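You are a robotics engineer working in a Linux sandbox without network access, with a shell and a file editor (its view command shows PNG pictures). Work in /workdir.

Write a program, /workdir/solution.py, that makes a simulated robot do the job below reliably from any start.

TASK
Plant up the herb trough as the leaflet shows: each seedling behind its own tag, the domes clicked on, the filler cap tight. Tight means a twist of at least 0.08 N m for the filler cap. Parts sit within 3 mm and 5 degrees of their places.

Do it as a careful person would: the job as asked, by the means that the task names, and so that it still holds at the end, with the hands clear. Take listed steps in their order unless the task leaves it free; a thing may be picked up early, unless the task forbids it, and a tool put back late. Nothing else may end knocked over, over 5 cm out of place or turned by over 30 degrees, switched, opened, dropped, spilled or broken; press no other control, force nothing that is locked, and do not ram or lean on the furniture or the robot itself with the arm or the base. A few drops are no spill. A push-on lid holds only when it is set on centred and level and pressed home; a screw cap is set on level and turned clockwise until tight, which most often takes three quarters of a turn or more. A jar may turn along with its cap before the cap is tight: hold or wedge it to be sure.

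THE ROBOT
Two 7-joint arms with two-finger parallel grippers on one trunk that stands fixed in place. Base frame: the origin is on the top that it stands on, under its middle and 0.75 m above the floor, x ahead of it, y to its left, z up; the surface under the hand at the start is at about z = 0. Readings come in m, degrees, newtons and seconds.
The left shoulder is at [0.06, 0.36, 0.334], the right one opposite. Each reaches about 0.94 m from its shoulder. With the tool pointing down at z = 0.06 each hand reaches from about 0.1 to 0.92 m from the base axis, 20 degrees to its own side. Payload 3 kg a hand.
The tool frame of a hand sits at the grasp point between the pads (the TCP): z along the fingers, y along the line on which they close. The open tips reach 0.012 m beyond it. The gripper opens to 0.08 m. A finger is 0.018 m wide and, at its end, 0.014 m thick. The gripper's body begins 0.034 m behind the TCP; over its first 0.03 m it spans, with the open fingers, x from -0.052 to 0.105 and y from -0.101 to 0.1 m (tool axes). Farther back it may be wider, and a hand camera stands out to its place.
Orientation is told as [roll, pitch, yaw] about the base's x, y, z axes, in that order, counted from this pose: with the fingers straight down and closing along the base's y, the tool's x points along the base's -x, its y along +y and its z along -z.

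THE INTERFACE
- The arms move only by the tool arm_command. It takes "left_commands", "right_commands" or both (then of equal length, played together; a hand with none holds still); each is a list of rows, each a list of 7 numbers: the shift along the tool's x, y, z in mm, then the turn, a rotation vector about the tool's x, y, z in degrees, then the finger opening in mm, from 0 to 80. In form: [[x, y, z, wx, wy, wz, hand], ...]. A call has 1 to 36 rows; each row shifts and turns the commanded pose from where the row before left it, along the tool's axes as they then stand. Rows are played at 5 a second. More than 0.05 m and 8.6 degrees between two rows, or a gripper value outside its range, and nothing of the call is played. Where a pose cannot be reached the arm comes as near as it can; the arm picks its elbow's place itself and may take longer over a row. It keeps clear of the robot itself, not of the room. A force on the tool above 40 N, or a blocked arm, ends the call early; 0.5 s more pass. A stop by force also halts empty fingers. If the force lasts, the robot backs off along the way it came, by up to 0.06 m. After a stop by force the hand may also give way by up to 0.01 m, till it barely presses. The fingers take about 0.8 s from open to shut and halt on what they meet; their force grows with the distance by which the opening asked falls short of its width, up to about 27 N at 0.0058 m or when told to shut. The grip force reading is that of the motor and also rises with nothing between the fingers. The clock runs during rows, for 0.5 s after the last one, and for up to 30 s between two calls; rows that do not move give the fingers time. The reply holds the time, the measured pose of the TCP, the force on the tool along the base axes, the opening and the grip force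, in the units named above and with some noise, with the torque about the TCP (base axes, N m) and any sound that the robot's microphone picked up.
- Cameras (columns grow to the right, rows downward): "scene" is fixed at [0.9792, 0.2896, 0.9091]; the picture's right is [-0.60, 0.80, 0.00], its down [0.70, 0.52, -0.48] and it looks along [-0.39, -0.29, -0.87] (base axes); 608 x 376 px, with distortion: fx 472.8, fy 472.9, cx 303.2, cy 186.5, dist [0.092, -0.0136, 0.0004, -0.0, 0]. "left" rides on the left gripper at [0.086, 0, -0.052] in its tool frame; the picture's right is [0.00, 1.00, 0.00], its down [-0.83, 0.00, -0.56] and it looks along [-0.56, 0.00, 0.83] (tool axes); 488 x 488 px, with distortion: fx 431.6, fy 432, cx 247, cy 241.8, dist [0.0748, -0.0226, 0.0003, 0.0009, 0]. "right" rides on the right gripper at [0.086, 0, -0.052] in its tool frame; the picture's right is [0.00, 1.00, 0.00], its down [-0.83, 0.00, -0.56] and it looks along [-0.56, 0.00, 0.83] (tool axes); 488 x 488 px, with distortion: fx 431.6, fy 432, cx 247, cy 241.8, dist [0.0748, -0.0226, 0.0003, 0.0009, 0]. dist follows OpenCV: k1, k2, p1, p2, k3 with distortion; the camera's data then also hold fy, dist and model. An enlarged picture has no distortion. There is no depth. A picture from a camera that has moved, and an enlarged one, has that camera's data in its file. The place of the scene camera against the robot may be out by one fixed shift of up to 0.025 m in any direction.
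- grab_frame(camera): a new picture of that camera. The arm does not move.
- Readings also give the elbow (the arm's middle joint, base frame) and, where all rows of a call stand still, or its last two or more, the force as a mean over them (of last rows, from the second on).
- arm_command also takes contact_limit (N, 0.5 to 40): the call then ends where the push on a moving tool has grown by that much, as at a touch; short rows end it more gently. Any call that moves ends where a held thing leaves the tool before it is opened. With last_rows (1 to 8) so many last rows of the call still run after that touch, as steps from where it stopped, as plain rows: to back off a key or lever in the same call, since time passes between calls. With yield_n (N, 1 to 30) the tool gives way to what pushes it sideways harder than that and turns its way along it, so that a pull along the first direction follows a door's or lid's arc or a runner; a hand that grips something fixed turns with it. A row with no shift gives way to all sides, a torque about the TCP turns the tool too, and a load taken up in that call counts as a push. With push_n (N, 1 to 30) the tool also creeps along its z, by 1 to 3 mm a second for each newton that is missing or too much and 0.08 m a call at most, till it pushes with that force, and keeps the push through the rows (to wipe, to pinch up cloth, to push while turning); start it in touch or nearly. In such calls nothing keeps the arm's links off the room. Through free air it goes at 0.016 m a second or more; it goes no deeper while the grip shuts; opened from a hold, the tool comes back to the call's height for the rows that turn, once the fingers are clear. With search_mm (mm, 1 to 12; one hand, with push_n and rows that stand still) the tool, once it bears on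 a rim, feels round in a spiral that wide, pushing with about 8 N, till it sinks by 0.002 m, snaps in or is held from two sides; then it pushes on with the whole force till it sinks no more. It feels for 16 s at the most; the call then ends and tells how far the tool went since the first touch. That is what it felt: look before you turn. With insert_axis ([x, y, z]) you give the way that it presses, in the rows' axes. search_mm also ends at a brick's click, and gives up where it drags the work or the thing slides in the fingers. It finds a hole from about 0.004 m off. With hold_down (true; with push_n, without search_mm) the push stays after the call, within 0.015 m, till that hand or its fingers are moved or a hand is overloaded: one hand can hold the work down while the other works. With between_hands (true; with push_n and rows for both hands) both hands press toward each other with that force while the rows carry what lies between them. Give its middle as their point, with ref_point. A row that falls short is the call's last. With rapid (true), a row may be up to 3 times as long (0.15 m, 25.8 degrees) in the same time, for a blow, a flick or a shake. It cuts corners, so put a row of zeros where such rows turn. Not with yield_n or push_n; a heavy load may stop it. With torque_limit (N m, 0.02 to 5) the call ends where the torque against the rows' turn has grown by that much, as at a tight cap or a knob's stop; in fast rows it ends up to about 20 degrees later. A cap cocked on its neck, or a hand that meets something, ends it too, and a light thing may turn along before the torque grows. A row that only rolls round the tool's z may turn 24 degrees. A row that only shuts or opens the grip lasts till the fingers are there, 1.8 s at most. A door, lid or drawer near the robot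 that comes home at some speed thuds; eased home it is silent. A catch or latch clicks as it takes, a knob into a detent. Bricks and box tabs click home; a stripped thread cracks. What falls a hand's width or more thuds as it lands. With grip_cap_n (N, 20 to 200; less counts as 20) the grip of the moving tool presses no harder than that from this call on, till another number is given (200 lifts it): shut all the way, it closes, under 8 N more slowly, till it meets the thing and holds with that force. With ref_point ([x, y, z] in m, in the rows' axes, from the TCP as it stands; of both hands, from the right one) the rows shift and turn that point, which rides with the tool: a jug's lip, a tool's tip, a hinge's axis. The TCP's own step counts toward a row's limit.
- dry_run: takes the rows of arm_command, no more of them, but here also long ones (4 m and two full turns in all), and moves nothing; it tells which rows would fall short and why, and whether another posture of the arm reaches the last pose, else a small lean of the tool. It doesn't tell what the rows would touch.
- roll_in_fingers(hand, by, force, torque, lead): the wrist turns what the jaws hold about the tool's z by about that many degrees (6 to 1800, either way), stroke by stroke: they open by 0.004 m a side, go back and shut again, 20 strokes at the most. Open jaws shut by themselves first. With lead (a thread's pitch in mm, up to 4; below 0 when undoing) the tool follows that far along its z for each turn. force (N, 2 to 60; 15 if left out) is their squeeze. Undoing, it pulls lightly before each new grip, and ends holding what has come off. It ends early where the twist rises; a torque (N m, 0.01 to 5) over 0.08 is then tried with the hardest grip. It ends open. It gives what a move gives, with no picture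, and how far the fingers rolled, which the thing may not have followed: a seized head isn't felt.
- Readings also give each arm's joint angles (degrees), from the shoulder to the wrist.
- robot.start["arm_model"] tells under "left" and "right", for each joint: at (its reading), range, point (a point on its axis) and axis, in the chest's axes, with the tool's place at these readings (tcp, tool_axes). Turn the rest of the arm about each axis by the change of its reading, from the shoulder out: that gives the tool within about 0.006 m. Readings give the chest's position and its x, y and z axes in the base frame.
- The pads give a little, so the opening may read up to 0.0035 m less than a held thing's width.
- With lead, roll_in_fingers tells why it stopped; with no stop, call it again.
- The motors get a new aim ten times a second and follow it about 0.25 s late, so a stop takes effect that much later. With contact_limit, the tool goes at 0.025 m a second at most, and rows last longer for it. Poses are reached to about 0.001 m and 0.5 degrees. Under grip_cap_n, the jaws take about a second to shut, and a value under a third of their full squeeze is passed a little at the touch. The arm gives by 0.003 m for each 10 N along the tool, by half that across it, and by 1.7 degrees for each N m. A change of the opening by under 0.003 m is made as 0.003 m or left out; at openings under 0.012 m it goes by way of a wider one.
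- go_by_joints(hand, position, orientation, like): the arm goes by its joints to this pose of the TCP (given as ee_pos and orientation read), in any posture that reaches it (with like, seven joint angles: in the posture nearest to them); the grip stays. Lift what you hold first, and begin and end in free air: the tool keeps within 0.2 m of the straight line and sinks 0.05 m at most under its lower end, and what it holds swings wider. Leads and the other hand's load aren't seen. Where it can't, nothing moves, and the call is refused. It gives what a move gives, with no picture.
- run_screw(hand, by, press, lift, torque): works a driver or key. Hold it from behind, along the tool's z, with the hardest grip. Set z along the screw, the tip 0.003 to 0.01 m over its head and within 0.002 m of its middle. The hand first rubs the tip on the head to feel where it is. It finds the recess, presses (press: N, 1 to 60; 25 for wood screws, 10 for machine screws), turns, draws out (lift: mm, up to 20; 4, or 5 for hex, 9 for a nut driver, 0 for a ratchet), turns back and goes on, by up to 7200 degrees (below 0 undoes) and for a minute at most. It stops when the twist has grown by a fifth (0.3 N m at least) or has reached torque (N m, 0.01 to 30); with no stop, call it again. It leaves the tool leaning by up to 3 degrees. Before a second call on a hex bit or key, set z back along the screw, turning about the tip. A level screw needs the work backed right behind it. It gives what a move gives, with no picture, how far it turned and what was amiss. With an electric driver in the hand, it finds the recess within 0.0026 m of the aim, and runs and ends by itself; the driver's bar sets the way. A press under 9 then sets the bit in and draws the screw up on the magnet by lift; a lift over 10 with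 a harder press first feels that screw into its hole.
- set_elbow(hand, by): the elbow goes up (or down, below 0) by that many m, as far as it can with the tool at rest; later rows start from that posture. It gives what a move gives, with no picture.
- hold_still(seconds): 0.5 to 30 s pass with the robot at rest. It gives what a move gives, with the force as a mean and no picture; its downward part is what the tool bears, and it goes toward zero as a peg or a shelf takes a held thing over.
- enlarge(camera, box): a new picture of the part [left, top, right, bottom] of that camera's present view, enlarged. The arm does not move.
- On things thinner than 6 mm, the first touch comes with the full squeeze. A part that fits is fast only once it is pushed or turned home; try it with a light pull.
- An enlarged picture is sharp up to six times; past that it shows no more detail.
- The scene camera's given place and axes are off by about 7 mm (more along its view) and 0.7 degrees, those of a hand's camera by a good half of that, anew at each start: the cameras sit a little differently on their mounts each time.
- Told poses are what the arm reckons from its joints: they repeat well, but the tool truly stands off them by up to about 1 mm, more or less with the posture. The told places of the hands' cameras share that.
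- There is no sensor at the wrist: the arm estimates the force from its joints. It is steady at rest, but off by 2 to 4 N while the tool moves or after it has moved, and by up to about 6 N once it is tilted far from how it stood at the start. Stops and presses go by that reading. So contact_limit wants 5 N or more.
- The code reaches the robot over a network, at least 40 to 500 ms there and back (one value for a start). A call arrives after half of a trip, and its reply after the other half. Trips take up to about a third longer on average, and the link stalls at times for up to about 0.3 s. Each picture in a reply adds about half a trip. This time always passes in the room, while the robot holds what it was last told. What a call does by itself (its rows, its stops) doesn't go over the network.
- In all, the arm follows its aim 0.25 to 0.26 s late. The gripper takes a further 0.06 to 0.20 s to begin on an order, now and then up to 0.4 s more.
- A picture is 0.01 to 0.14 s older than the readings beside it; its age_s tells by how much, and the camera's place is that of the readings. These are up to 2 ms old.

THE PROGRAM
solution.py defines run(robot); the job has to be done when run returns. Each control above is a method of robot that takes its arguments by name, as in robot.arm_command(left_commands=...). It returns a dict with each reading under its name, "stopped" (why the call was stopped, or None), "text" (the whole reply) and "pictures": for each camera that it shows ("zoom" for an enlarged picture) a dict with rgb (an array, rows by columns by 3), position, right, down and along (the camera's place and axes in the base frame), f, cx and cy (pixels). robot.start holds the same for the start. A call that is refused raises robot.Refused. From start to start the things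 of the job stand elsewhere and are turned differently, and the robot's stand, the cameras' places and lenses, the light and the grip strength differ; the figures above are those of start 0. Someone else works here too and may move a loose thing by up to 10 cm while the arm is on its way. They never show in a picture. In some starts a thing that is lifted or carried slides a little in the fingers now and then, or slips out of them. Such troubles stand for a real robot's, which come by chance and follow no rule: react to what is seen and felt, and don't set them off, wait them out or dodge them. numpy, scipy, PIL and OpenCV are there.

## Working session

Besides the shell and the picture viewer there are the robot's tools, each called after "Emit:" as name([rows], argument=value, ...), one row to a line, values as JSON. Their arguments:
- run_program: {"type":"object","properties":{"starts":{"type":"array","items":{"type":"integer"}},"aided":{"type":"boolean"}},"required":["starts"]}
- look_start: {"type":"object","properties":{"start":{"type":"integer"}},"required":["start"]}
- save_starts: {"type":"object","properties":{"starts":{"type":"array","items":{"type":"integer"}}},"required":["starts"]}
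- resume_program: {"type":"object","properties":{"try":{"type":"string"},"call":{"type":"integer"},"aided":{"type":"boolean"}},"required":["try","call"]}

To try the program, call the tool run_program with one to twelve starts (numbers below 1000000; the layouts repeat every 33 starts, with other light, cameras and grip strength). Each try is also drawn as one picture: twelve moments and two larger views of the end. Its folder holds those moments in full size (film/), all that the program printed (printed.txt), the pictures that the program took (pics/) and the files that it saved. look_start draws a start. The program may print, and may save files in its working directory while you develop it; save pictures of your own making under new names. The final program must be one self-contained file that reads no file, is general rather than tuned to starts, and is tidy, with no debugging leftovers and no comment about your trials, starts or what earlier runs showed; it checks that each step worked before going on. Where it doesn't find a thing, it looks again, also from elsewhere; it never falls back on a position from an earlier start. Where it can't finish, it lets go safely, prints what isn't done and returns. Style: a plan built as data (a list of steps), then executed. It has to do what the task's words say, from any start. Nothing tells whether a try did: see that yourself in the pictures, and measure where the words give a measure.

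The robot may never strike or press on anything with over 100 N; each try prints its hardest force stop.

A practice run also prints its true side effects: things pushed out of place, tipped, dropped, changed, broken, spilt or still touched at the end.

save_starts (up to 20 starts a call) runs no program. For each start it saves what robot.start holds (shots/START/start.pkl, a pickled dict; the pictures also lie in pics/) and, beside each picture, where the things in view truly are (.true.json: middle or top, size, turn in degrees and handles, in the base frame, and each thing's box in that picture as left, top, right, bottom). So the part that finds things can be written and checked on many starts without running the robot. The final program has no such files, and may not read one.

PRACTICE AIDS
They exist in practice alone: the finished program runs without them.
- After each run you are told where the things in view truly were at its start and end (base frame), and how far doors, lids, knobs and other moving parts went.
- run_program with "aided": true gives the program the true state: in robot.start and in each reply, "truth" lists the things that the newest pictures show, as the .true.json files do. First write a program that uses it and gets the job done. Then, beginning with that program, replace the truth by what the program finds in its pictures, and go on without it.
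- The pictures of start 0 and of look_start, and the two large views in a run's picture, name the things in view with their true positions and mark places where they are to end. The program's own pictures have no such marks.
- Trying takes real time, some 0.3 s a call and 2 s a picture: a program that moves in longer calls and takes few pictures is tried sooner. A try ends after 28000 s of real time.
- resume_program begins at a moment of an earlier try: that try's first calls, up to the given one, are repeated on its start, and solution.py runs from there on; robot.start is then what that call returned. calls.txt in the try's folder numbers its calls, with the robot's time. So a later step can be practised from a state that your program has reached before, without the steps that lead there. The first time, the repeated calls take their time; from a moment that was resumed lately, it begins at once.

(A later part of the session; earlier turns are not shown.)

```bash
cd /workdir && sed -n 1,370p src/e_job.py
```

```text
# ---------------------------------------------------------------- the job

@dataclass(frozen=True)
class Hold:
    """A way of taking a part between the fingers."""
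    at: tuple  # the point on the part down to which the fingertips reach
    openings: tuple  # of the fingers, as they come and as they let go
    widths: tuple  # least and greatest opening that is read while the part is held
    leans: tuple = (0,)  # the tool's tilts on the part, about the line on which the fingers close
    spins: tuple = ()  # the tool's yaws on the part; none for a round part, which takes any
    bite: float = 7.0  # how far leaning fingers reach past the part's axis
    twist: float = 0.0  # the tool's turn about its own axis after that

    def tool(self, spin, lean):
        """The tool's pose on the part."""
        rise = self.bite * np.cos(np.radians(lean)) + 9 * abs(np.sin(np.radians(lean)))
        return (shift(*self.at) @ shift(z=rise) @ turn(z=spin) @ turn(y=lean)
                @ shift(z=12 - self.bite) @ turn(z=self.twist) @ DOWN)


@dataclass(frozen=True)
class Handling:
    """How a sort of part is taken and set in."""
    fasten: object  # the Job method that takes it the last stretch into its seat
    depth: float  # how far it sinks past what stands around its seat
    play: float  # how far off its foot may be as it enters
    fitting: Hold  # for setting it in
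    shifting: tuple = ()  # holds for moving it to a better place
    passing: Hold = None  # for picking it up fallen and passing it to the other hand


@dataclass(frozen=True)
class Step:
    """One part to be fitted."""
    part: str
    seat: tuple  # where it belongs: on the deck, or for the deck on the trough
    handling: Handling


@dataclass
class Grip:
    """A chosen way of taking a thing."""
    arm: Arm
    thing: Thing
    hold: Hold
    grasp: np.ndarray  # the thing's pose in the tool frame


LOOKOUTS = (  # rounds of the survey: the camera's distance and slant, and the places to look at
    (500, 0, ((500, -140), (390, -330), (520, -450), (470, 110), (510, 290))),
    (500, 0, ((270, -420), (640, -300), (380, -130), (620, -80))),
    (400, -20, ((590, 120), (590, 300), (420, 200), (560, 440))),
    (400, -20, ((520, -620), (550, -400), (550, -200), (550, -10))),
    (500, 0, ((300, 100), (300, 350), (660, 200), (660, -500))),
)
ROUND_VIEWS = ((0, 55, 260), (75, 0, 230), (-75, 0, 230), (0, 20, 340))  # yaw, pitch, distance
SLANTS = (0, -10, 10, -20, 20, -30, 30, -40, -55)
ALL_ROUND = tuple(range(0, 360, 15))
BIASES = (0.0, 0.0, 1.3, -1.3)
ATTEMPTS = 7


class Job:
    def __init__(self, robot):
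        self.robot, self.scene = robot, Scene()
        self.troubles = (Trouble, robot.Refused)
        self.arms = [Arm(robot, side) for side in ("left", "right")]
        self.shunned = []  # tool poses at which a grip has failed in this step

    # ---- getting about

    def travel(self, arm, goal):
        """Goes up, across at the lowest height that clears all things, and down to the goal."""
        boxes = hand_boxes(arm.opening if not arm.load else arm.width)
        if arm.load:
            corners = carry(arm.grasp, arm.load.shape.corners)
            boxes.append([corners.min(axis=0), corners.max(axis=0)])
        obstacles = self.scene.obstacles(arm.load)
        if not arm.load and clearance(arm.pose, boxes, obstacles) > 20:
            arm.untwist()
        lowest = min(arm.pose[2, 3], goal[2, 3])
        for height in np.arange(lowest, max(lowest, 420) + 1, 15):
            start, end = (at_height(pose, max(height, pose[2, 3])) for pose in (arm.pose, goal))
            if all(clearance(pose, boxes, obstacles) > 16
                   for pose in [start] + arm.between(start, end, 20.0)):
                break
        arm.move(start, end, goal)

    def call_on(self, arm):
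        """Takes any other arm out of this one's way."""
        for other in self.arms:
            if other is not arm and apart(other.pose, other.rest) > 30:
                self.travel(other, other.rest)
        return arm

    def nearest_arm(self, pose):
        """The nearest arm; one with an empty hand and a calibrated camera is preferred."""
        return min(self.arms, key=lambda arm: (
            bool(arm.load), norm(pose[:3, 3] - arm.shoulder) + 200 * (arm.trim is None)))

    # ---- looking

    def view_from(self, arm, poses):
        """Takes a picture from the first of these poses that is clear and well within reach."""
        obstacles = self.scene.obstacles()
        pose = min(poses, key=lambda pose: (clearance(pose, hand_boxes(80), obstacles) < 25,
                                            max(arm.strain(pose), 0.82)))
        arm.opening = 80.0
        self.travel(self.call_on(arm), pose)
        return arm.look()

    def view_from_above(self, place, distance, slant=0):
        arm, ground = self.nearest_arm(place), at_height(place, 0)
        pitch = tilt_of(arm.mount) + slant
        return self.view_from(arm, [
            arm.facing(ground, arm.azimuth(ground), pitch + more, distance + extra)
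            for extra in (0, 60, 120) for more in SLANTS if slant + more >= -40])

    def views_round(self, arm, place):
        """Pictures of a place from several sides."""
        for yaw, pitch, distance in ROUND_VIEWS:
            yaw += WRIST_MIDDLE[arm.side] / 3
            yield self.view_from(arm, [
                arm.facing(place, arm.azimuth(place) + share * yaw, max(pitch + slant, -15), distance)
                for slant in SLANTS for share in (1, 0.7, 0.4)])

    def survey(self, wanted):
        """Looks over the table, from more and more places, until these things are found."""
        for distance, slant, places in LOOKOUTS:
            if any(thing.pose is None for thing in wanted):
                self.scene.take_in(*[self.view_from_above(shift(*place), distance, slant)
                                     for place in places])

    def locate(self, thing):
        """Makes sure of a thing's place from straight above it; searches for it if it is gone."""
        self.scene.phantoms.clear()
        for _ in range(6):
            self.survey([thing])
            last = thing.pose
            if last is None:
                break
            for distance, slant in ((310 + thing.shape.radius / 2, 0), (420, -20), (500, 0)):
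                view = self.view_from_above(last, distance, slant)
                if thing in self.scene.take_in(view):
                    break
            else:
                thing.pose, view = last, None
            if apart(thing.pose, last) < 30:
                if self.inspect(thing, view):
                    return
                self.scene.phantoms.append(middle_of(thing))
                thing.pose = None
        raise Trouble(f"the {thing.kind.name} is not to be seen")

    def inspect(self, thing, view):
        """Whether the thing is there, given the picture that showed it from above, if any did.

        One that rests askew is measured from several sides, since one view can't tell its tilt.
        """
        views = [view] if view else []
        if askew(thing):
            views = list(self.views_round(self.nearest_arm(thing.pose), shift(*middle_of(thing))))
            sighting = fit_from_all_sides(views, thing.shape, thing.pose,
                                          self.scene.known(thing, self.scene.trough))
            painted = sum(bears_paint(each, sighting.pose, thing.kind) for each in views)
            if sighting.score < 0.43 or painted < 2:
                return False
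            thing.pose = sighting.pose
        if views and thing.shape is CAP:
            thing.pose = ends_told_apart(views, thing.pose)
        return bool(views)

    def locate_trough(self):
        """Makes sure of the trough's place; the side with the emblem faces away from the robot."""
        trough, deck = self.scene.trough, self.scene.deck
        if deck.state == "seated":
            with suppress(Strayed):
                return self.sight_deck(self.view_from_above(deck.pose, 340))
        trough.state = "loose"
        self.locate(trough)
        trough.pose = shift(*trough.pose[:2, 3]) @ turn(z=yaw_of(trough.pose) % 180)
        trough.state = "fixed"
        if deck.state == "seated":
            self.scene.move_deck(trough.pose @ shift(z=DECK_LEVEL))
            self.sight_deck(self.view_from_above(deck.pose, 340), reach=16)

    def calibrate(self, arm):
        """Finds how the camera sits on its mount, from views of the deck from several sides."""
        deck = self.scene.deck
        others = self.scene.known(deck, self.scene.trough)
        sightings = [fit_afresh(view, DECK, deck.pose, leeway(15, 1), others, reach=16)
                     for view in self.views_round(arm, deck.pose)]
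        sightings = [sighting for sighting in sightings if sighting.score > 0.7]
        if len(sightings) < 3:
            raise Trouble("the deck is not where it was")
        arm.trim, pose = camera_trim(sightings)
        self.scene.move_deck(pose)

    def sight_deck(self, view, reach=7):
        """Refreshes the seated deck's place from a close view."""
        deck = self.scene.deck
        sighting = fit(view, DECK, deck.pose, leeway((3, 3, 0.4), (0.15, 0.15, 1.5)),
                       self.scene.known(deck, self.scene.trough), reach)
        if sighting.score < 0.5:
            raise Strayed("the trough is not where it was")
        self.scene.move_deck(sighting.pose)

    def sight_load(self, arm, view):
        """Refreshes how the held thing sits in the fingers.

        A small thing that hangs from them can only slide down; others may swing as well.
        """
        def fit_from(pose, slides, swing):
            pivot = arm.pose[:3, 3] - pose[:3, 3]
            return fit(view, shape, pose, leeway(slides, (0.5, swing, 0.5), arm.pose, pivot))

        thing = arm.load
        hanging = thing.kind.patch and tilt_of(thing.pose) < 10
        shape = {SEEDLING: PINCHED, DOME: KNOB if hanging else DOME}.get(thing.shape, thing.shape)
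        best = fit_from(thing.pose, (0.3, 0.7, 0.8), 0.4)
        if best.score < 0.85:
            swings = (0,) if hanging else both_ways(0, 4, 9, 15)
            slips = [shift(z=-drop) @ arm.pose @ turn(y=swing) @ arm.grasp
                     for drop in (-3, 0, 3, 6, 9) for swing in swings]
            slips.sort(key=lambda pose: Outline(view, shape, pose, ()).slide(1.5))
            slipped = max((fit_from(pose, (0.3, 0.5, 2), 0.4 + max(swings) / 10)
                           for pose in slips[-3:]), key=score_of)
            if slipped.score > best.score + 0.1 + swing_between(slipped.pose, best.pose) / 100:
                best = slipped
        leafless = hanging and best.score < 0.6 and own_paint(view, best.pose, thing.kind) < 0.04
        if arm.width < 1 or (shape is PINCHED and (best.score < 0.35 or leafless)):
            on_deck = thing.kind.patch and over_trough(thing.pose[:3, 3], self.scene.trough.pose)
            thing.pose = thing.shape.laid(thing.pose, DECK_LEVEL if on_deck else FLOOR)
            thing.state, arm.load = "loose", None
            raise Trouble(f"the {thing.kind.name} has slipped out of the fingers")
        if best.score > 0.35:
            thing.pose, arm.grasp = best.pose, inv(arm.pose) @ best.pose

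    # ---- choosing a grip

    def merit(self, arm, tool, opening, around):
        """How well the arm can work at that pose among these obstacles; -inf if not at all."""
        body, tips = (carry(tool, points)[:, 2].min() for points in (
            BODY_CORNERS, box((-9, 9), both_ways(opening / 2 + 14), (12,))))
        tilt, wrist = tilt_of(tool @ DOWN), arm.wrist(tool)
        if tilt > 78 or body < 16 or tips < -4 or wrist[2] < 110:
            return -np.inf
        strain = max(arm.strain(tool), arm.strain(shift(z=50) @ tool))
        failures = sum(apart(pose, tool) < 8 and norm(turn_of(inv(pose) @ tool)) < 20
                       for pose in self.shunned)
        if strain > 1.3 or failures > 1:
            return -np.inf
        room = min(clearance(pose, hand_boxes(opening), around)
                   for pose in (tool, tool @ shift(z=-25), tool @ shift(z=-55), shift(z=40) @ tool))
        gaps = norm(around - wrist, axis=1)
        if room < 0 or np.any(gaps < 60):
            return -np.inf
        forearm_room = gaps[around[:, 2] > 170].min(initial=190)
        return (min(room, 4 + room / 5) + forearm_room / 15 - 3 * strain - 4 * failures - tilt / 15
                - max(50 - body, 0) / 10 - norm(tool[:3, 3] - arm.shoulder) / 150)

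    def approaches(self, arm, thing, pose, tools, opening):
        """These tool poses on the thing, as (merit, pose in the base frame)."""
        around = self.scene.obstacles(thing)
        around = around[norm(around - pose[:3, 3], axis=1) < 420]
        around[around[:, 2] < thing.shape.lowest(pose) + 5, 2] -= 7  # fingertips may touch its support
        return [(self.merit(arm, pose @ tool, opening, around), pose @ tool) for tool in tools]

    def choose(self, thing, hold, targets=()):
        """A grip on the thing, and the pose at one of the targets to which that grip can take it."""
        options = []
        for arm, lean in itertools.product(self.arms, hold.leans):
            tools = [hold.tool(spin, lean) for spin in hold.spins or level_spins(thing.pose)]
            picks = self.approaches(arm, thing, thing.pose, tools, hold.openings[0])
            if arm.trim is None or max(merit for merit, _ in picks) == -np.inf:
                continue
            pairs = [] if targets else list(zip(picks, picks))
            for target in targets:
                tools = [hold.tool(spin, lean) for spin in hold.spins or level_spins(target)]
                places = self.approaches(arm, thing, target, tools, hold.openings[1])
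                pairs += zip(picks, places) if hold.spins else itertools.product(picks, places)
            options += [(a + b + min(a, b) - apart(pick, place) / 100, arm, lean, pick, place)
                        for (a, pick), (b, place) in pairs if a + b > -np.inf]
        reached = {}
        for _, arm, lean, pick, place in sorted(options, key=lambda option: -option[0]):
            for tool in (pick, place):
                if id(tool) not in reached:
                    reached[id(tool)] = self.call_on(arm).can_reach(shift(z=70) @ tool, tool)
                if not reached[id(tool)]:
                    break
            else:
                if not hold.spins:
                    thing.pose = pick @ inv(hold.tool(0, lean))
                return Grip(arm, thing, hold, inv(pick) @ thing.pose), place @ inv(pick) @ thing.pose
        raise OutOfReach(f"the {thing.kind.name} is out of reach")

    # ---- picking and setting down

    def close_on(self, grip, *other_fingers):
        """Comes at the thing along the fingers, looking twice on the way, and takes it."""
        arm, thing, hold = grip.arm, grip.thing, grip.hold
        self.shunned.append(thing.pose @ inv(grip.grasp))
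        arm.opening = float(hold.openings[0])
        self.travel(arm, thing.pose @ inv(grip.grasp) @ shift(z=-55))
        for back in (24, 0):
            sighting = self.scene.follow(arm.look(*other_fingers), thing)
            if sighting.score > 0.5:
                thing.pose = settled(sighting, thing.pose, hold)
            elif (thing.state == "loose" and sighting.outline.seen > 0.3
                  and not (askew(thing) and sighting.score > 0.35)):
                raise Trouble(f"the {thing.kind.name} is not where it was")
            goal = thing.pose @ inv(grip.grasp)
            x, y, z = carry(inv(goal), arm.pose[:3, 3])
            if np.hypot(x, y) > 2.5:
                arm.move(goal @ shift(z=z))
            if arm.lower(goal @ shift(z=-back), 4.0, 8):
                if carry(inv(goal), arm.pose[:3, 3])[2] < -5:
                    raise Trouble(f"the hand met something on its way to the {thing.kind.name}")
                arm.move(shift(z=1) @ arm.pose)
        if thing.shape is SEEDLING:
            arm.pinch(2 * SEEDLING.corners[:, 0].max())
        else:
            arm.grip(0)
            if arm.width > hold.widths[1]:
                arm.play([arm.pose @ shift(z=-3)] * 4)  # frees fingertips that bear on something
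        if not hold.widths[0] < arm.width < hold.widths[1]:
            arm.grip(hold.openings[0])
            raise Trouble(f"the fingers did not close on the {thing.kind.name}")
        self.shunned.pop()
        self.scene.vacate(thing)
        arm.load, arm.hold, arm.origin, thing.state = thing, hold, thing.pose, "held"
        arm.grasp = shift(*carry(inv(arm.pose), goal[:3, 3]) * (1, 0, 1)) @ grip.grasp

    def pick(self, grip):
        arm = grip.arm
        self.close_on(grip)
        arm.lower(shift(z=22) @ arm.pose, 4.0, 30)
        arm.move(shift(z=23) @ arm.pose)
        self.sight_load(arm, arm.look())

    def let_go(self, arm, rise=60):
        """Opens the fingers and draws the hand straight up."""
        arm.grip(arm.hold.openings[1])
        arm.load.pose, arm.load.state, arm.load = arm.pose @ arm.grasp, "loose", None
        arm.move(shift(z=rise) @ arm.pose)

    def set_down(self, arm, target):
        """Puts the held thing on the ground at that pose."""
        self.travel(self.call_on(arm), shift(z=35) @ target @ inv(arm.grasp))
        for _ in range(2):
            self.sight_load(arm, arm.look())
            arm.move(shift(z=10) @ target @ inv(arm.grasp))
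        arm.lower(shift(z=-FLOOR - 1) @ target @ inv(arm.grasp), 1.0, 6)
        self.let_go(arm, 80)

    def hand_over(self, giver, hold):
        """Offers the held thing to the other hand, which takes it in that hold."""
        thing, taker = giver.load, next(arm for arm in self.arms if arm is not giver)
        side, angle = np.sign(giver.shoulder[1]), 180 - tilt_of(giver.grasp)
        meeting = shift(520, np.clip(giver.pose[1, 3], -180, 180), 250)
        self.travel(giver, meeting @ turn(x=-side * angle / 2) @ turn(z=-side * 90) @ DOWN)
        self.sight_load(giver, giver.look())
        tool = min((hold.tool(spin, 0) for spin in hold.spins or (90, -90)),
                   key=lambda tool: abs(yaw_of(thing.pose @ tool @ DOWN)))
        taker.opening = float(hold.openings[0])
        self.travel(taker, thing.pose @ tool @ shift(z=-130))
        if not hold.spins:
            thing.pose = thing.pose @ tool @ inv(hold.tool(0, 0))
```

```bash
cd /workdir && sed -n 371,720p src/e_job.py
```

```text
            tool = hold.tool(0, 0)
        self.close_on(Grip(taker, thing, hold, inv(tool)), *giver.fingers(2.0))
        taker.origin, giver.load = None, None
        giver.grip(giver.hold.openings[0])
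        giver.move(giver.pose @ shift(z=-90))
        self.sight_load(taker, taker.look())
        return self.call_on(taker)

    def best_turn(self, arm, targets):
        """One of the targets, turned about its axis as suits the hand that holds the thing."""
        tools = [turn(z=spin) @ inv(arm.grasp) for spin in ((0, 180) if arm.hold.spins else ALL_ROUND)]
        places = [place for target in targets
                  for place in self.approaches(arm, arm.load, target, tools, arm.hold.openings[1])]
        for merit, place in sorted(places, key=lambda place: -place[0]):
            if merit > -np.inf and arm.can_reach(shift(z=70) @ place, place):
                return place @ arm.grasp
        raise Trouble(f"the place for the {arm.load.kind.name} is out of reach")

    def put_back(self, arm):
        """Sets the held thing down where it was picked up, or after a hand-over on a free spot."""
        if arm.origin is None:
            arm.origin = self.best_turn(arm, self.scene.free_spots(arm.load))
        self.set_down(arm, arm.origin)

    def better_rests(self, thing, handling):
        """Lists of poses on free spots: standing ones, then lying ones that are easy to pick from."""
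        def ease(pose):
            hold = handling.passing
            tools = [hold.tool(spin, hold.leans[0]) for spin in hold.spins or level_spins(pose)]
            return max(merit for arm in self.arms
                       for merit, _ in self.approaches(arm, thing, pose, tools, hold.openings[0]))

        shape, spots = thing.shape, self.scene.free_spots(thing)
        if spots and not thing.kind.standing:
            yield spots
        stances = [shape.fallen, turn(x=180)] if shape is CAP else [shape.fallen]
        for stance in stances if spots and askew(thing) else ():
            lying = shape.laid(stance @ shift(*-shape.middle), 0)
            poses = sorted((spot @ turn(z=yaw) @ lying for spot in spots for yaw in ALL_ROUND[::2]),
                           key=lambda pose: apart(pose, thing.pose) / 200 - ease(pose))
            yield poses[:14]
            yield poses[:60]

    def make_room(self, thing):
        """Moves a thing that can't be taken as it rests, or else the nearest one in its way."""
        near = [other for other in self.scene.known() if other.state == "loose" and other.kind.patch
                and other.shape is not other.kind.standing and apart(other.pose, thing.pose) < 140]
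        for mover in sorted(near, key=lambda other: apart(other.pose, thing.pose)):
            handling = next(step.handling for step in PLAN if step.part == mover.kind.name)
            for targets, hold in itertools.product(self.better_rests(mover, handling),
                                                   handling.shifting):
                with suppress(OutOfReach):
                    grip, target = self.choose(mover, hold, targets)
                    self.pick(grip)
                    return self.set_down(grip.arm, target)
        self.shunned.clear()
        raise OutOfReach(f"the {thing.kind.name} is out of reach")

    def stand_up(self, thing, handling):
        """Takes a fallen thing with one hand and then, in its hold for fitting, with the other."""
        if not handling.passing or tilt_of(thing.pose) < 45:
            raise OutOfReach(f"the {thing.kind.name} has not fallen over")
        grip, _ = self.choose(thing, handling.passing)
        self.pick(grip)
        return self.hand_over(grip.arm, handling.fitting)

    def fetch(self, thing, step):
        """Gets the thing into a hand, ready to be set in; gives the arm and the seated pose."""
        for _ in range(5):
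            with suppress(OutOfReach):
                grip, target = self.choose(thing, step.handling.fitting, [self.seat(step)])
                self.pick(grip)
                return grip.arm, target
            try:
                arm = self.stand_up(thing, step.handling)
                if thing.kind.standing:
                    return arm, self.best_turn(arm, [self.seat(step)])
                self.put_back(arm)
            except OutOfReach:
                self.make_room(thing)
            self.locate(thing)
        raise OutOfReach(f"the {thing.kind.name} is out of reach")

    # ---- fitting a part

    def pots_at(self, pose):
        return [pot for pot in self.scene.known()
                if pot.shape is POT and pot.state == "seated" and apart(pot.pose, pose) < 10]

    def seat(self, step):
        """The pose in which the step's part belongs; seedlings and domes go by their pot."""
        if step.part == "deck":
            return self.scene.trough.pose @ shift(*step.seat)
        pose = self.scene.deck.pose @ shift(*step.seat)
        for pot in self.pots_at(pose):
            pose[:2, 3] = carry(pot.pose, [0, 0, 48])[:2]
        return pose

    def aim(self, arm, step, spin):
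        """Looks at the held part and at its seat, and gives the tool pose that would seat it."""
        view, scene = arm.look(), self.scene
        self.sight_load(arm, view)
        if arm.load is not scene.deck:
            self.sight_deck(view)
        for pot in self.pots_at(self.seat(step)):
            sighting = fit(view, POT, pot.pose, leeway((1, 1, 0.1), 0.1),
                           scene.known(pot, scene.trough))
            if sighting.score > 0.6 and sighting.outline.seen > 0.25:
                pot.pose = sighting.pose
        return self.seat(step) @ turn(z=spin) @ inv(arm.grasp)

    def set_in(self, arm, step, spin, bias):
        """Brings the held part over its seat and into it, off by the bias along the line of sight."""
        depth, play = step.handling.depth, step.handling.play
        self.travel(arm, shift(z=depth + 25) @ self.seat(step) @ turn(z=spin) @ inv(arm.grasp))
        for _ in range(4):
            goal = self.aim(arm, step, spin) @ shift(x=bias)
            over = shift(z=depth + 5) @ goal
            off = (over @ arm.grasp - arm.load.pose)[:3, 3]
            if norm(off[:2]) < play and norm(off) < 3 and swing_between(over, arm.pose) < 1.2:
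                break
            arm.move(over)
        step.handling.fasten(self, arm, goal)

    def rest_in(self, arm, goal):
        """Lowers a part until it rests in its seat."""
        if not arm.lower(shift(z=7) @ goal, 3.0, 7):
            arm.lower(shift(z=-1.5) @ goal, 1.0, 6)
        for reach in (2.5, 4.0):
            if arm.pose[2, 3] - goal[2, 3] > 2.2:
                arm.jiggle(reach, reach / 3, 6)
        self.expect_at(arm, goal, 3.0)

    def plant(self, arm, goal):
        """Lowers a seedling onto the floor of its pot without pressing it."""
        arm.lower(shift(z=0.5) @ goal, 2.5, 6)
        self.expect_at(arm, goal, 8.0)

    def push_in(self, arm, goal):
        """Pushes a tag's stem down its socket, feeling for the slot if it meets the rim."""
        if arm.lower(shift(z=11) @ goal, 0.8, 6):
            arm.play([arm.pose] * 3, push_n=10, search_mm=4)
        self.expect_at(arm, goal, 15.0)
        arm.lower(at_height(arm.pose, goal[2, 3] - 5), 1.2, 14)
        self.expect_at(arm, goal, 8.0)

    def click_on(self, arm, goal):
        """Presses a dome onto its pot, giving way sideways, until it is heard to snap."""
        arm.lower(shift(z=14) @ goal, 4.0, 7)
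        self.expect_at(arm, goal, 18.0)
        for press in (lambda: arm.lower(shift(z=-3) @ goal, 1.0, 6),
                      lambda: arm.play([arm.pose] * 8, push_n=20, yield_n=2),
                      lambda: arm.play([arm.pose] * 8, push_n=29, yield_n=2),
                      lambda: arm.lower(shift(z=-25) @ arm.pose, 1.0, 34)):
            press()
            if "snap" in arm.text:
                arm.play([shift(z=GIVE * max(arm.force[2], 0.0)) @ arm.pose] * 2)
                return
            self.expect_at(arm, goal, 7.0)
        raise Stuck("the dome did not snap on")

    def screw_on(self, arm, goal):
        """Sets the cap on the neck and turns it until the twist shows that it is tight."""
        arm.lower(shift(z=3) @ goal, 0.8, 6)
        self.expect_at(arm, goal, 7.5)
        turned = arm.roll(by=900, torque=0.14, lead=3)
        if "torque asked" not in arm.stopped:
            turned += arm.roll(by=900, torque=0.14, lead=3)
        if "torque asked" not in arm.stopped or turned < 240:
            arm.roll(by=-900, lead=-3)
            arm.grip(0)
            raise Stuck("the cap did not run down its thread and come tight")

    @staticmethod
    def expect_at(arm, goal, within):
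        if arm.pose[2, 3] - goal[2, 3] > within:
            raise Stuck(f"the {arm.load.kind.name} did not go down into its seat")

    def sits(self, view, thing, step):
        """Whether the picture shows the part in its seat."""
        scene = self.scene
        if thing is scene.deck:
            sighting = fit_afresh(view, DECK, self.seat(step), leeway(4, 2), (), reach=8)
        else:
            self.sight_deck(view)
            sighting = fit(view, thing.shape, self.seat(step), leeway((1, 1, 0.5), 1.5),
                           scene.known(thing, scene.trough))
        level = at_height(upright(sighting.pose), self.seat(step)[2, 3])
        raised = abs(carry(sighting.pose - level, thing.shape.corners)[:, 2]).max()
        if sighting.score < 0.45 or raised > 2.8 or own_paint(view, sighting.pose, thing.kind) < 0.06:
            return False
        thing.pose, thing.state = level, "seated"
        return True

    def check_seated(self, arm, thing, step):
        if not (self.sits(arm.look(), thing, step)
                or self.sits(self.view_from_above(thing.pose, 300), thing, step)):
            raise Trouble(f"the {thing.kind.name} does not sit in its place")

    def fit_part(self, step):
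        """One attempt at a step."""
        scene = self.scene
        spare = [thing for thing in scene.things
                 if thing.kind.name == step.part and thing.state == "loose"]
        thing = min(spare, key=self.bother)
        if thing is scene.deck:
            self.locate(thing)
        covered = any(over_trough(corner, scene.trough.pose)
                      for corner in carry(scene.deck.pose, DECK.corners))
        for arm in self.arms if covered else [self.nearest_arm(scene.deck.pose)]:
            if arm.trim is None:
                self.calibrate(arm)
        if thing is not scene.deck:
            self.locate(thing)
        elif not covered:
            self.locate_trough()
        arm, target = self.fetch(thing, step)
        spin = yaw_of(inv(self.seat(step)) @ target)
        if thing is scene.deck and covered:
            self.locate_trough()
        for bias in BIASES:
            try:
                self.set_in(self.call_on(arm), step, spin, bias)
                break
            except Stuck as trouble:
                if bias == BIASES[-1]:
                    raise
                print(f"{step.part}: {trouble}")
                arm.move(shift(z=step.handling.depth + 10) @ arm.pose)
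                if isinstance(trouble, Strayed):
                    self.locate_trough()
        self.let_go(arm, 130 if thing is scene.deck else 60)
        self.check_seated(arm, thing, step)

    def bother(self, thing):
        """Ranks like parts: first one that is on the trough, then standing ones, near ones first."""
        if thing.pose is None or thing is self.scene.deck:
            return np.inf
        return (apart(thing.pose, self.scene.deck.pose) + 1000 * (tilt_of(thing.pose) > 45)
                - 2000 * aloft(thing.shape, thing.pose))

    def recover(self):
        """After trouble: gets the hands up and clear, and puts back what is held."""
        for arm in sorted(self.arms, key=lambda arm: bool(arm.load)):
            with suppress(*self.troubles):
                if arm.pose[2, 3] < 300:
                    arm.move(shift(z=50) @ arm.pose if arm.load else arm.pose @ shift(z=-50))
            with suppress(Trouble):
                if arm.load:
                    self.sight_load(arm, arm.look())
            if arm.load:
                self.put_back(arm)

    def carry_out(self, step):
        self.shunned.clear()
        for attempt in range(ATTEMPTS):
            try:
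                if attempt:
                    self.recover()
                    if self.scene.deck.state == "seated":
                        self.locate_trough()
                self.fit_part(step)
                return True
            except self.troubles as trouble:
                print(f"{step.part}: {trouble}")
        with suppress(*self.troubles):
            self.recover()
        return False

    def withdraw(self):
        """Gets the hands clear; what could not be put back is lowered onto whatever is below."""
        for arm in self.arms:
            with suppress(*self.troubles):
                if arm.load:
                    arm.lower(at_height(arm.pose, 0), 4.0, 6)
                    self.let_go(arm)
                self.travel(arm, arm.rest)


def level_spins(pose):
    """The tool's yaws on a round thing; on a fallen one the fingers have to close nearly level."""
    if abs(tilt_of(pose) - 90) > 45:
        return ALL_ROUND
    return [heading(pose[2, :2]) + side + roll for side in (0, 180) for roll in both_ways(0, 11, 22)]


def settled(sighting, last, hold):
    """A measured pose, without the slight tilt and the spin that a round thing can't show."""
    pose = sighting.pose
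    if not hold.spins:
        pose = pose @ turn(z=yaw_of(inv(pose) @ last))
    return upright(pose) if tilt_of(pose) < 5 and sighting.shape is not DECK else pose


# ---------------------------------------------------------------- the plan

DECKS = Handling(Job.rest_in, 6, 0.8, Hold((15, HOLE_Y, 3), (30, 24), (2, 8), spins=(90, -90)))
CAPS = Handling(
    Job.screw_on, 9.2, 0.8, Hold((0, 0, 5.5), (39, 46), (25, 32)),
    [Hold((0, 0, 8), (39, 39), (25, 32), both_ways(0, 20, 40, 140, 160, 180)),
     Hold((0, 0, 11), (39, 39), (25, 32)), Hold((0, 0, -1), (39, 39), (25, 32), both_ways(90))],
    Hold((0, 0, 0), (39, 39), (25, 32), (-110, -130, -142)))
POTS = Handling(
    Job.rest_in, 38.5, 1.5, Hold((0, 0, 45.5), (66, 58), (44, 52.5), both_ways(0, 15, 30)),
    [Hold((0, 0, 45.5), (62, 58), (44, 52.5), both_ways(0, 15, 30, 45)),
     Hold((0, 0, 10), (54, 50), (31, 42), both_ways(60, 75, 90)),
     Hold((0, 0, 17), (50, 50), (33, 43), both_ways(75, 90, 105, 120))],
    Hold((0, 0, 9), (54, 50), (31, 42), (-90, -105, -120, -135)))
SEEDLINGS = Handling(
    Job.plant, 26.5, 1.2, Hold((0, 0, 28.5), (48, 41), (24, 33)),
    [Hold((0, 0, 28.5), (42, 41), (24, 33), both_ways(0, 20, 40)),
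     Hold((0, 0, 8), (46, 41), (24, 33), both_ways(60, 75, 90, 110)),
     Hold((0, 0, 10), (40, 40), (24, 33), both_ways(55, 75, 90, 105, 125), bite=3)],
    Hold((0, 0, 8), (46, 41), (24, 33), (-105, -125)))
TAGS = Handling(
    Job.push_in, 17, 0.7, Hold((0, 0, 24), (20, 12), (0.7, 4.2), spins=(0, 180)),
    [Hold((0, 0, 19), (49, 49), (35, 43), both_ways(45, 60, 75, 90, 105), (90, -90), bite=3),
     Hold((0, 0, -3), (18, 18), (4.5, 10), both_ways(90), (90, -90), bite=3),
     Hold((0, 0, 10), (47, 47), (33, 41), both_ways(90), (90, -90), bite=3, twist=90)],
    Hold((0, 0, -3), (20, 20), (4.5, 10), (-90,), (90, -90), bite=3))
DOMES = Handling(
    Job.click_on, 52, 0.9, Hold((0, 0, 72), (34, 30), (9.5, 16)),
    [Hold((0, 0, 72), (34, 34), (9.5, 16), both_ways(0, 25, 45, 55, 65, 75, 88)),
     Hold((0, 0, 75), (34, 34), (9.5, 16), both_ways(100))],
    Hold((0, 0, 22), (70, 66), (48, 58), (-90, -105, -120)))

PLAN = [
    Step("deck", (0, 0, DECK_LEVEL), DECKS),
    Step("filler cap", (NECK_X, HOLE_Y, 1), CAPS),
    *(Step("pot", (x, HOLE_Y, -38.5), POTS) for x in HOLES.values()),
    *(Step(f"{herb} seedling", (x, HOLE_Y, -12), SEEDLINGS) for herb, x in HOLES.items()),
    *(Step(f"{herb} tag", (x, SOCKET_Y, -9), TAGS) for herb, x in HOLES.items()),
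    *(Step("dome", (x, HOLE_Y, 4), DOMES) for x in HOLES.values()),
]


def run(robot):
    job = Job(robot)
    with suppress(*job.troubles):
        job.survey(job.scene.things)
    left_over = list(itertools.dropwhile(job.carry_out, PLAN))
    job.withdraw()
    print("Not done: " + ", ".join(step.part for step in left_over) if left_over else "All done.")
```

```bash
cd /workdir && sed -n 1,300p src/c_vision.py
```

```text
# ---------------------------------------------------------------- pictures

def camera_pose(picture):
    pose = shift(*(1000 * np.asarray(picture["position"])))
    axes = np.column_stack([picture["right"], picture["down"], picture["along"]])
    pose[:3, :3] = Rotation.from_matrix(axes).as_matrix()
    return pose


def sampled(image, pixels):
    """The image's values at a table of pixel positions."""
    return cv2.remap(image, pixels.astype(np.float32), None, cv2.INTER_LINEAR,
                     borderMode=cv2.BORDER_REPLICATE)


class View:
    """One picture of a hand camera."""

    def __init__(self, picture, trim, fingers):
        self.picture, self.fingers = picture, fingers
        self.rgb = picture["rgb"].astype(np.float32) + 12
        self.log = np.log(self.rgb)
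        self.told = camera_pose(picture)
        self.pose = self.told @ trim
        self.eye = self.pose[:3, 3]
        self.slopes = {}

    def project(self, points, camera=None):
        local = carry(inv(self.pose if camera is None else camera), points)
        x, y = np.clip(local[:, :2] / np.maximum(local[:, 2:], 1.0), -9, 9).T
        lens = self.picture
        k1, k2, p1, p2, k3 = lens.get("dist", np.zeros(5))
        r2 = np.minimum(x * x + y * y, 1.0)
        bulge = 1 + r2 * (k1 + r2 * (k2 + r2 * k3)) + 2 * p1 * y + 2 * p2 * x
        return np.c_[lens["cx"] + lens["f"] * (x * bulge + p2 * r2),
                     lens["cy"] + lens.get("fy", lens["f"]) * (y * bulge + p1 * r2)]

    def onto(self, pixels, height):
        """The points at that height which show at these pixels."""
        lens = self.picture
        flat = (np.reshape(pixels, (-1, 1, 2)) - (lens["cx"], lens["cy"])) / lens["f"]
        flat = cv2.undistortPoints(flat, np.eye(3), lens.get("dist"))[:, 0]
        lines = np.c_[flat, np.ones(len(flat))] @ self.pose[:3, :3].T
        return self.eye + lines * (height - self.eye[2]) / np.minimum(lines[:, 2:], -0.05)

    @cached_property
    def colours(self):
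        """Each pixel's paint values; the wood's yellow tells how washed out the picture is."""
        soft = cv2.GaussianBlur(self.log, (0, 0), 0.8)
        hues, light = soft[..., ::2] - soft[..., 1:2], soft.mean(axis=2)
        vividness = np.clip(np.percentile(hues[..., 1], 15) / -0.4, 0.7, 1.1)
        return np.dstack([hues / vividness, light - np.median(light)])

    def painted(self, paint):
        """1 where the picture has that paint, else 0."""
        return cv2.inRange(self.colours, *np.array(PAINTS[paint], float)) & 1

    def scale(self, point):
        """Pixels for each mm at that point."""
        return self.picture["f"] / max(carry(inv(self.pose), point)[2], 60.0)

    def off_axis(self, point):
        x, y, z = carry(inv(self.pose), point)
        return heading((z, np.hypot(x, y)))

    def shows(self, points, others=()):
        """Which points lie in the picture, hidden neither by the fingers nor by other things."""
        pixels = self.project(points)
        free = ((pixels > 4) & (pixels < np.array(self.rgb.shape[1::-1]) - 5)).all(axis=1)
        for finger in self.fingers:
            free &= finger.entry(self.eye, points, 0.0) > 0
        for other in others:
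            back = inv(other.pose)
            eye, local = carry(back, self.eye), carry(back, points)
            lines = (local - eye) / norm(local - eye, axis=1, keepdims=True)
            near = norm(np.cross(lines, other.shape.middle - eye), axis=1) < other.shape.radius
            for solid in other.shape.solids if near.any() else ():
                free[near] &= solid.entry(eye, local[near], 1.5) > -5
        return free

    def bare(self, points, radius):
        """Which points on the ground have nothing but plain wood within that radius."""
        plain = self.painted("wood") & (np.hypot(*self.slope(2)).max(axis=2) < 0.16)
        plain[[0, -1]] = plain[:, [0, -1]] = 0
        rooms = sampled(cv2.distanceTransform(plain, cv2.DIST_L2, 3), self.project(points)[None])[0]
        return rooms * self.eye[2] / self.picture["f"] > radius

    def slope(self, blur):
        """Steps of the log colours across columns and rows, at that blur."""
        if blur not in self.slopes:
            soft = cv2.GaussianBlur(self.log, (0, 0), blur) * 2.5 * np.hypot(blur, 1)
            self.slopes[blur] = [np.gradient(soft, axis=a).astype(np.float32) for a in (1, 0)]
        return self.slopes[blur]


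class Outline:
    """Points along the edges that a shape at some pose should show in a view."""

    def __init__(self, view, shape, pose, others):
        self.view, self.scale = view, view.scale(carry(pose, shape.middle))
        loops = list(shape.marks)
        for solid in shape.solids:
            if solid.tint is not None:
                pixels = view.project(carry(pose, solid.points)).astype(np.float32)
                rim = cv2.convexHull(pixels, returnPoints=False).ravel()
                loops.append(Loop(solid.points[rim], solid.tint, owner=solid))
        spacing = np.clip(shape.radius * self.scale / 22, 2.0, 7.0)
        parts = [self.along(shape, pose, spacing / (3 if loop.tint is MINT else 1), loop)
                 for loop in loops]
        points, normals, tints, doubts = (np.concatenate(column) for column in zip(*parts))
        shown = view.shows(carry(pose, points), others)
        self.seen = float(shown.sum() / max(len(shown), 1))
        self.points, self.normals, self.tints = points[shown], normals[shown], tints[shown]
        self.doubts = doubts[shown]
        self.pixels = view.project(carry(pose, self.points))
        self.found, self.contrast = self.pixels, np.zeros(len(self.points))

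    def along(self, shape, pose, spacing, loop):
        """Points on a loop, with outward normals, tints and the width of wall seen beside them."""
        def project(points):
            return self.view.project(carry(pose, points))

        pixels = project(loop.points)
        sides = np.roll(pixels, -1, axis=0) - pixels
        edges = np.roll(loop.points, -1, axis=0) - loop.points
        lengths = np.minimum(norm(sides, axis=1), 2 * self.scale * norm(edges, axis=1)) + 1e-6
        stations = np.interp(np.arange(spacing / 2, lengths.sum(), spacing),
                             np.r_[0, lengths.cumsum()], np.arange(len(pixels) + 1))
        index = stations.astype(int)
        points = loop.points[index] + (stations - index)[:, None] * edges[index]
        ahead = project(points + 1e-3 * edges[index]) - project(points)
        sense = np.sign(np.sum(pixels[:, 0] * sides[:, 1] - pixels[:, 1] * sides[:, 0]))
        normals = sense * ahead[:, ::-1] * (1, -1) / (norm(ahead, axis=1, keepdims=True) + 1e-12)
        wall = project(points - (0, 0, loop.wall)) - project(points)
        doubts = np.sum(wall * normals, axis=1).clip(0, None) / self.scale + 0.4 * (loop.tint is GLASS)
        eye, free = carry(inv(pose), self.view.eye), np.ones(len(points), bool)
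        for solid in shape.solids:
            if solid is not loop.owner:
                entry = solid.entry(eye, points, -0.2)
                free &= np.isinf(entry) if solid.tint is loop.tint else entry > 0
        return points[free], normals[free], np.tile(loop.tint, (free.sum(), 1, 1)), doubts[free]

    def slide(self, reach):
        """Matches the outline as a whole, at its best shift within that many mm."""
        if len(self.points) < 8:
            return 0.0
        blur = int(np.ceil(reach * self.scale / 9))
        steps = np.arange(-9, 10) * reach * self.scale / 9
        shifts = np.array([s for s in itertools.product(steps, steps) if norm(s) <= steps[-1]])
        drops = 0
        for slope, normal in zip(self.view.slope(blur), self.normals.T):
            values = sampled(slope, self.pixels[:, None] + shifts)
            drops = drops - values @ (self.tints * normal[:, None, None]).swapaxes(1, 2)
        merits = np.tanh(2 * np.maximum(drops[..., 0], drops[..., 1])).clip(-0.3, None).mean(axis=0)
        self.found = self.pixels + shifts[merits.argmax()]
        self.contrast = np.ones(len(self.points))
        return float(merits.max())

    def snap(self, reach):
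        """Matches each point to the best edge within that many mm across the outline."""
        reach = max(2.0, reach * self.scale)
        across = np.arange(-2 * int(reach + 4), 2 * int(reach + 4) + 1) / 2
        grid = self.pixels[:, None] + across[:, None] * self.normals[:, None]
        sideways = (self.normals[:, ::-1] * (1, -1))[:, None]
        colours = sum(sampled(self.view.rgb, grid + k * sideways) for k in (-1, 0, 1))
        slopes = gaussian_filter1d(colours, 2, axis=1, order=1) / colours.mean(1, keepdims=True)
        drops = (-7 * slopes @ self.tints.swapaxes(1, 2)).max(axis=2)
        before, here, after = drops[:, :-2], drops[:, 1:-1], drops[:, 2:]
        across = across[1:-1]
        peaks = (here > before) & (here >= after) & (here > 0) & (abs(across) <= reach)
        merits = peaks * np.tanh(2 * here) * np.exp(-(across / reach) ** 2)
        best = np.arange(len(here)), merits.argmax(axis=1)
        bend = np.minimum(before - 2 * here + after, -1e-6)
        offsets = np.where(peaks, across + (before - after) / bend / 4, 0)[best]
        self.found = self.pixels + offsets[:, None] * self.normals
        self.contrast = (peaks * here)[best]

    def misses(self, pose, camera=None):
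        """How far each point lies from its match, in mm."""
        pixels = self.view.project(carry(pose, self.points), camera)
        return np.sum((pixels - self.found) * self.normals, axis=1) / self.scale

    def weights(self, misses, reach):
        """Weak and stray matches count less, and one outline counts like a dozen measurements."""
        trust = np.clip(self.contrast / 0.4, 0, 1) ** 2
        trust = trust / (1 + (misses / max(reach / 3, 0.6 / self.scale)) ** 2)
        return np.sqrt(trust * 12 / max(len(trust), 60)) / (0.1 + 0.15 / self.scale + self.doubts / 2)

    def agreement(self, pose, camera=None):
        """The share of the outline that lies on a clear edge, with all its sides counted alike."""
        close = abs(self.misses(pose, camera)) < 0.4 + 0.7 / self.scale + self.doubts
        sides = np.round(np.arctan2(*self.normals.T) * 4 / np.pi).astype(int) % 8
        shares = 1 / (np.bincount(sides)[sides] + len(sides) / 10)
        return float(np.average(close * np.clip(self.contrast / 0.2 - 0.6, 0, 1), weights=shares))


def leeway(position, angle, axes=np.eye(4), pivot=(0, 0, 0)):
    """Weighs a pose's change: how far its pivot may be off along and about each of the axes."""
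    sigmas = np.r_[np.broadcast_to(position, 3), np.broadcast_to(angle, 3)]
    lever = np.eye(6)
    lever[:3, 3:] = np.radians(np.cross(np.eye(3), pivot)).T
    return np.kron(np.eye(2), axes[:3, :3].T) @ lever / sigmas[:, None]


def descend(outlines, misses, reach, prior, start, rounds):
    """Robust Gauss-Newton steps on misses(outline, x), with x drawn toward zero by the prior."""
    x = np.array(start, float)
    for _ in range(rounds):
        rows, values = [prior], [prior @ x]
        for outline in outlines:
            now = misses(outline, x)
            rates = [(misses(outline, x + 0.01 * axis) - now) / 0.01 for axis in np.eye(len(x))]
            weights = outline.weights(now, reach)
            rows.append((rates * weights).T)
            values.append(now * weights)
        x -= np.linalg.lstsq(np.vstack(rows), np.concatenate(values), rcond=None)[0]
    return x


@dataclass
class Sighting:
    shape: Shape
    pose: np.ndarray
    outline: Outline
    score: float = 0.0


def score_of(sighting):
    return sighting.score


def fit(view, shape, guess, prior, others=(), reach=0.0, more_views=()):
    """The pose near the guess at which the shape's edges lie best on those in the pictures."""
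    def misses(outline, step):
        return outline.misses(nudged(guess, step))

    x, pose = np.zeros(6), guess
    stages = [(Outline.slide, reach, 9 * reach)] if reach else []
    for match, within, tolerance in stages + [(Outline.snap, mm, mm) for mm in (3.0, 2.0, 1.2, 0.8)]:
        outlines = [Outline(each, shape, pose, others) for each in (view, *more_views)]
        shown = [outline for outline in outlines if len(outline.points) >= 8]
        if not shown:
            return Sighting(shape, guess, outlines[0])
        for outline in shown:
            match(outline, within)
        x = descend(shown, misses, tolerance, prior, x, 3)
        pose = nudged(guess, x)
    score = np.average([each.agreement(pose) for each in shown], weights=[each.seen for each in shown])
    return Sighting(shape, pose, shown[0], float(score))


def fit_afresh(view, shape, guess, prior, others, reach):
    """The best fit from several depths, for a guess that may be well off."""
    ray = (guess[:3, 3] - view.eye) / norm(guess[:3, 3] - view.eye)
    depths = (0, -9, 9) if shape.radius > 100 else (0,)
    roughs = [fit(view, shape, shift(*depth * ray) @ guess, prior, others, reach) for depth in depths]
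    return max((fit(view, shape, rough.pose, prior, others) for rough in roughs), key=score_of)


def fit_from_all_sides(views, shape, guess, others):
    """The best fit to several pictures, for a guess whose height and turn may be well off."""
    def promise(pose):
        return sum(Outline(view, shape, pose, others).slide(reach) for view in views)

    def refined(pose, within):
        return fit(views[0], shape, pose, leeway(20, 20), others, within, views[1:])

    centred, sightings = guess @ shift(*shape.middle), []
    slight_turns = box(both_ways(0, 22), both_ways(0, 22), (0,))
    any_turns = Rotation.random(300, 0).as_rotvec(degrees=True)
    for reach, ups, turns in ((4.0, (0, 9, 18), slight_turns), (7.0, (0, 14), any_turns)):
        starts = [nudged(centred, (0, 0, up, *angles)) @ shift(*-shape.middle)
                  for up in both_ways(*ups) for angles in turns]
        sightings += [refined(refined(pose, reach).pose, 0.0)
                      for pose in sorted(starts, key=promise)[-5:]]
        if max(map(score_of, sightings)) > 0.7:
            break
    return max(sightings, key=score_of)


def ends_told_apart(views, pose):
    """A cap's pose the right way round: its open end shows a rim round a darker hollow."""
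    view = max(views, key=lambda view: abs(view.pose[:, 2] @ pose[:, 2]))
    height, top_is_near = 2 * CAP.middle[2], carry(inv(pose), view.eye)[2] > 0
    rings = [carry(pose, ring(radius, height * top_is_near)) for radius in (12.8, 8)]
    rim, middle = sampled(view.log, np.array([view.project(points) for points in rings]))
    hollow = np.median(abs(rim - middle)) > 0.3
    return pose @ shift(z=height) @ turn(x=180) if hollow == top_is_near else pose


def camera_trim(sightings):
    """The camera's offset from its told place, and the pose, that best explain the sightings."""
    def misses(outline, x):
        return outline.misses(nudged(first, x[:6]), outline.view.told @ nudged(np.eye(4), x[6:]))

    outlines, first = [sighting.outline for sighting in sightings], sightings[0].pose
    x, prior = np.zeros(12), np.diag(1 / np.array([30] * 6 + [4, 4, 8] + [0.5] * 3))
    for reach in (100, 3, 1):
        x = descend(outlines, misses, reach, prior, x, 4)
```

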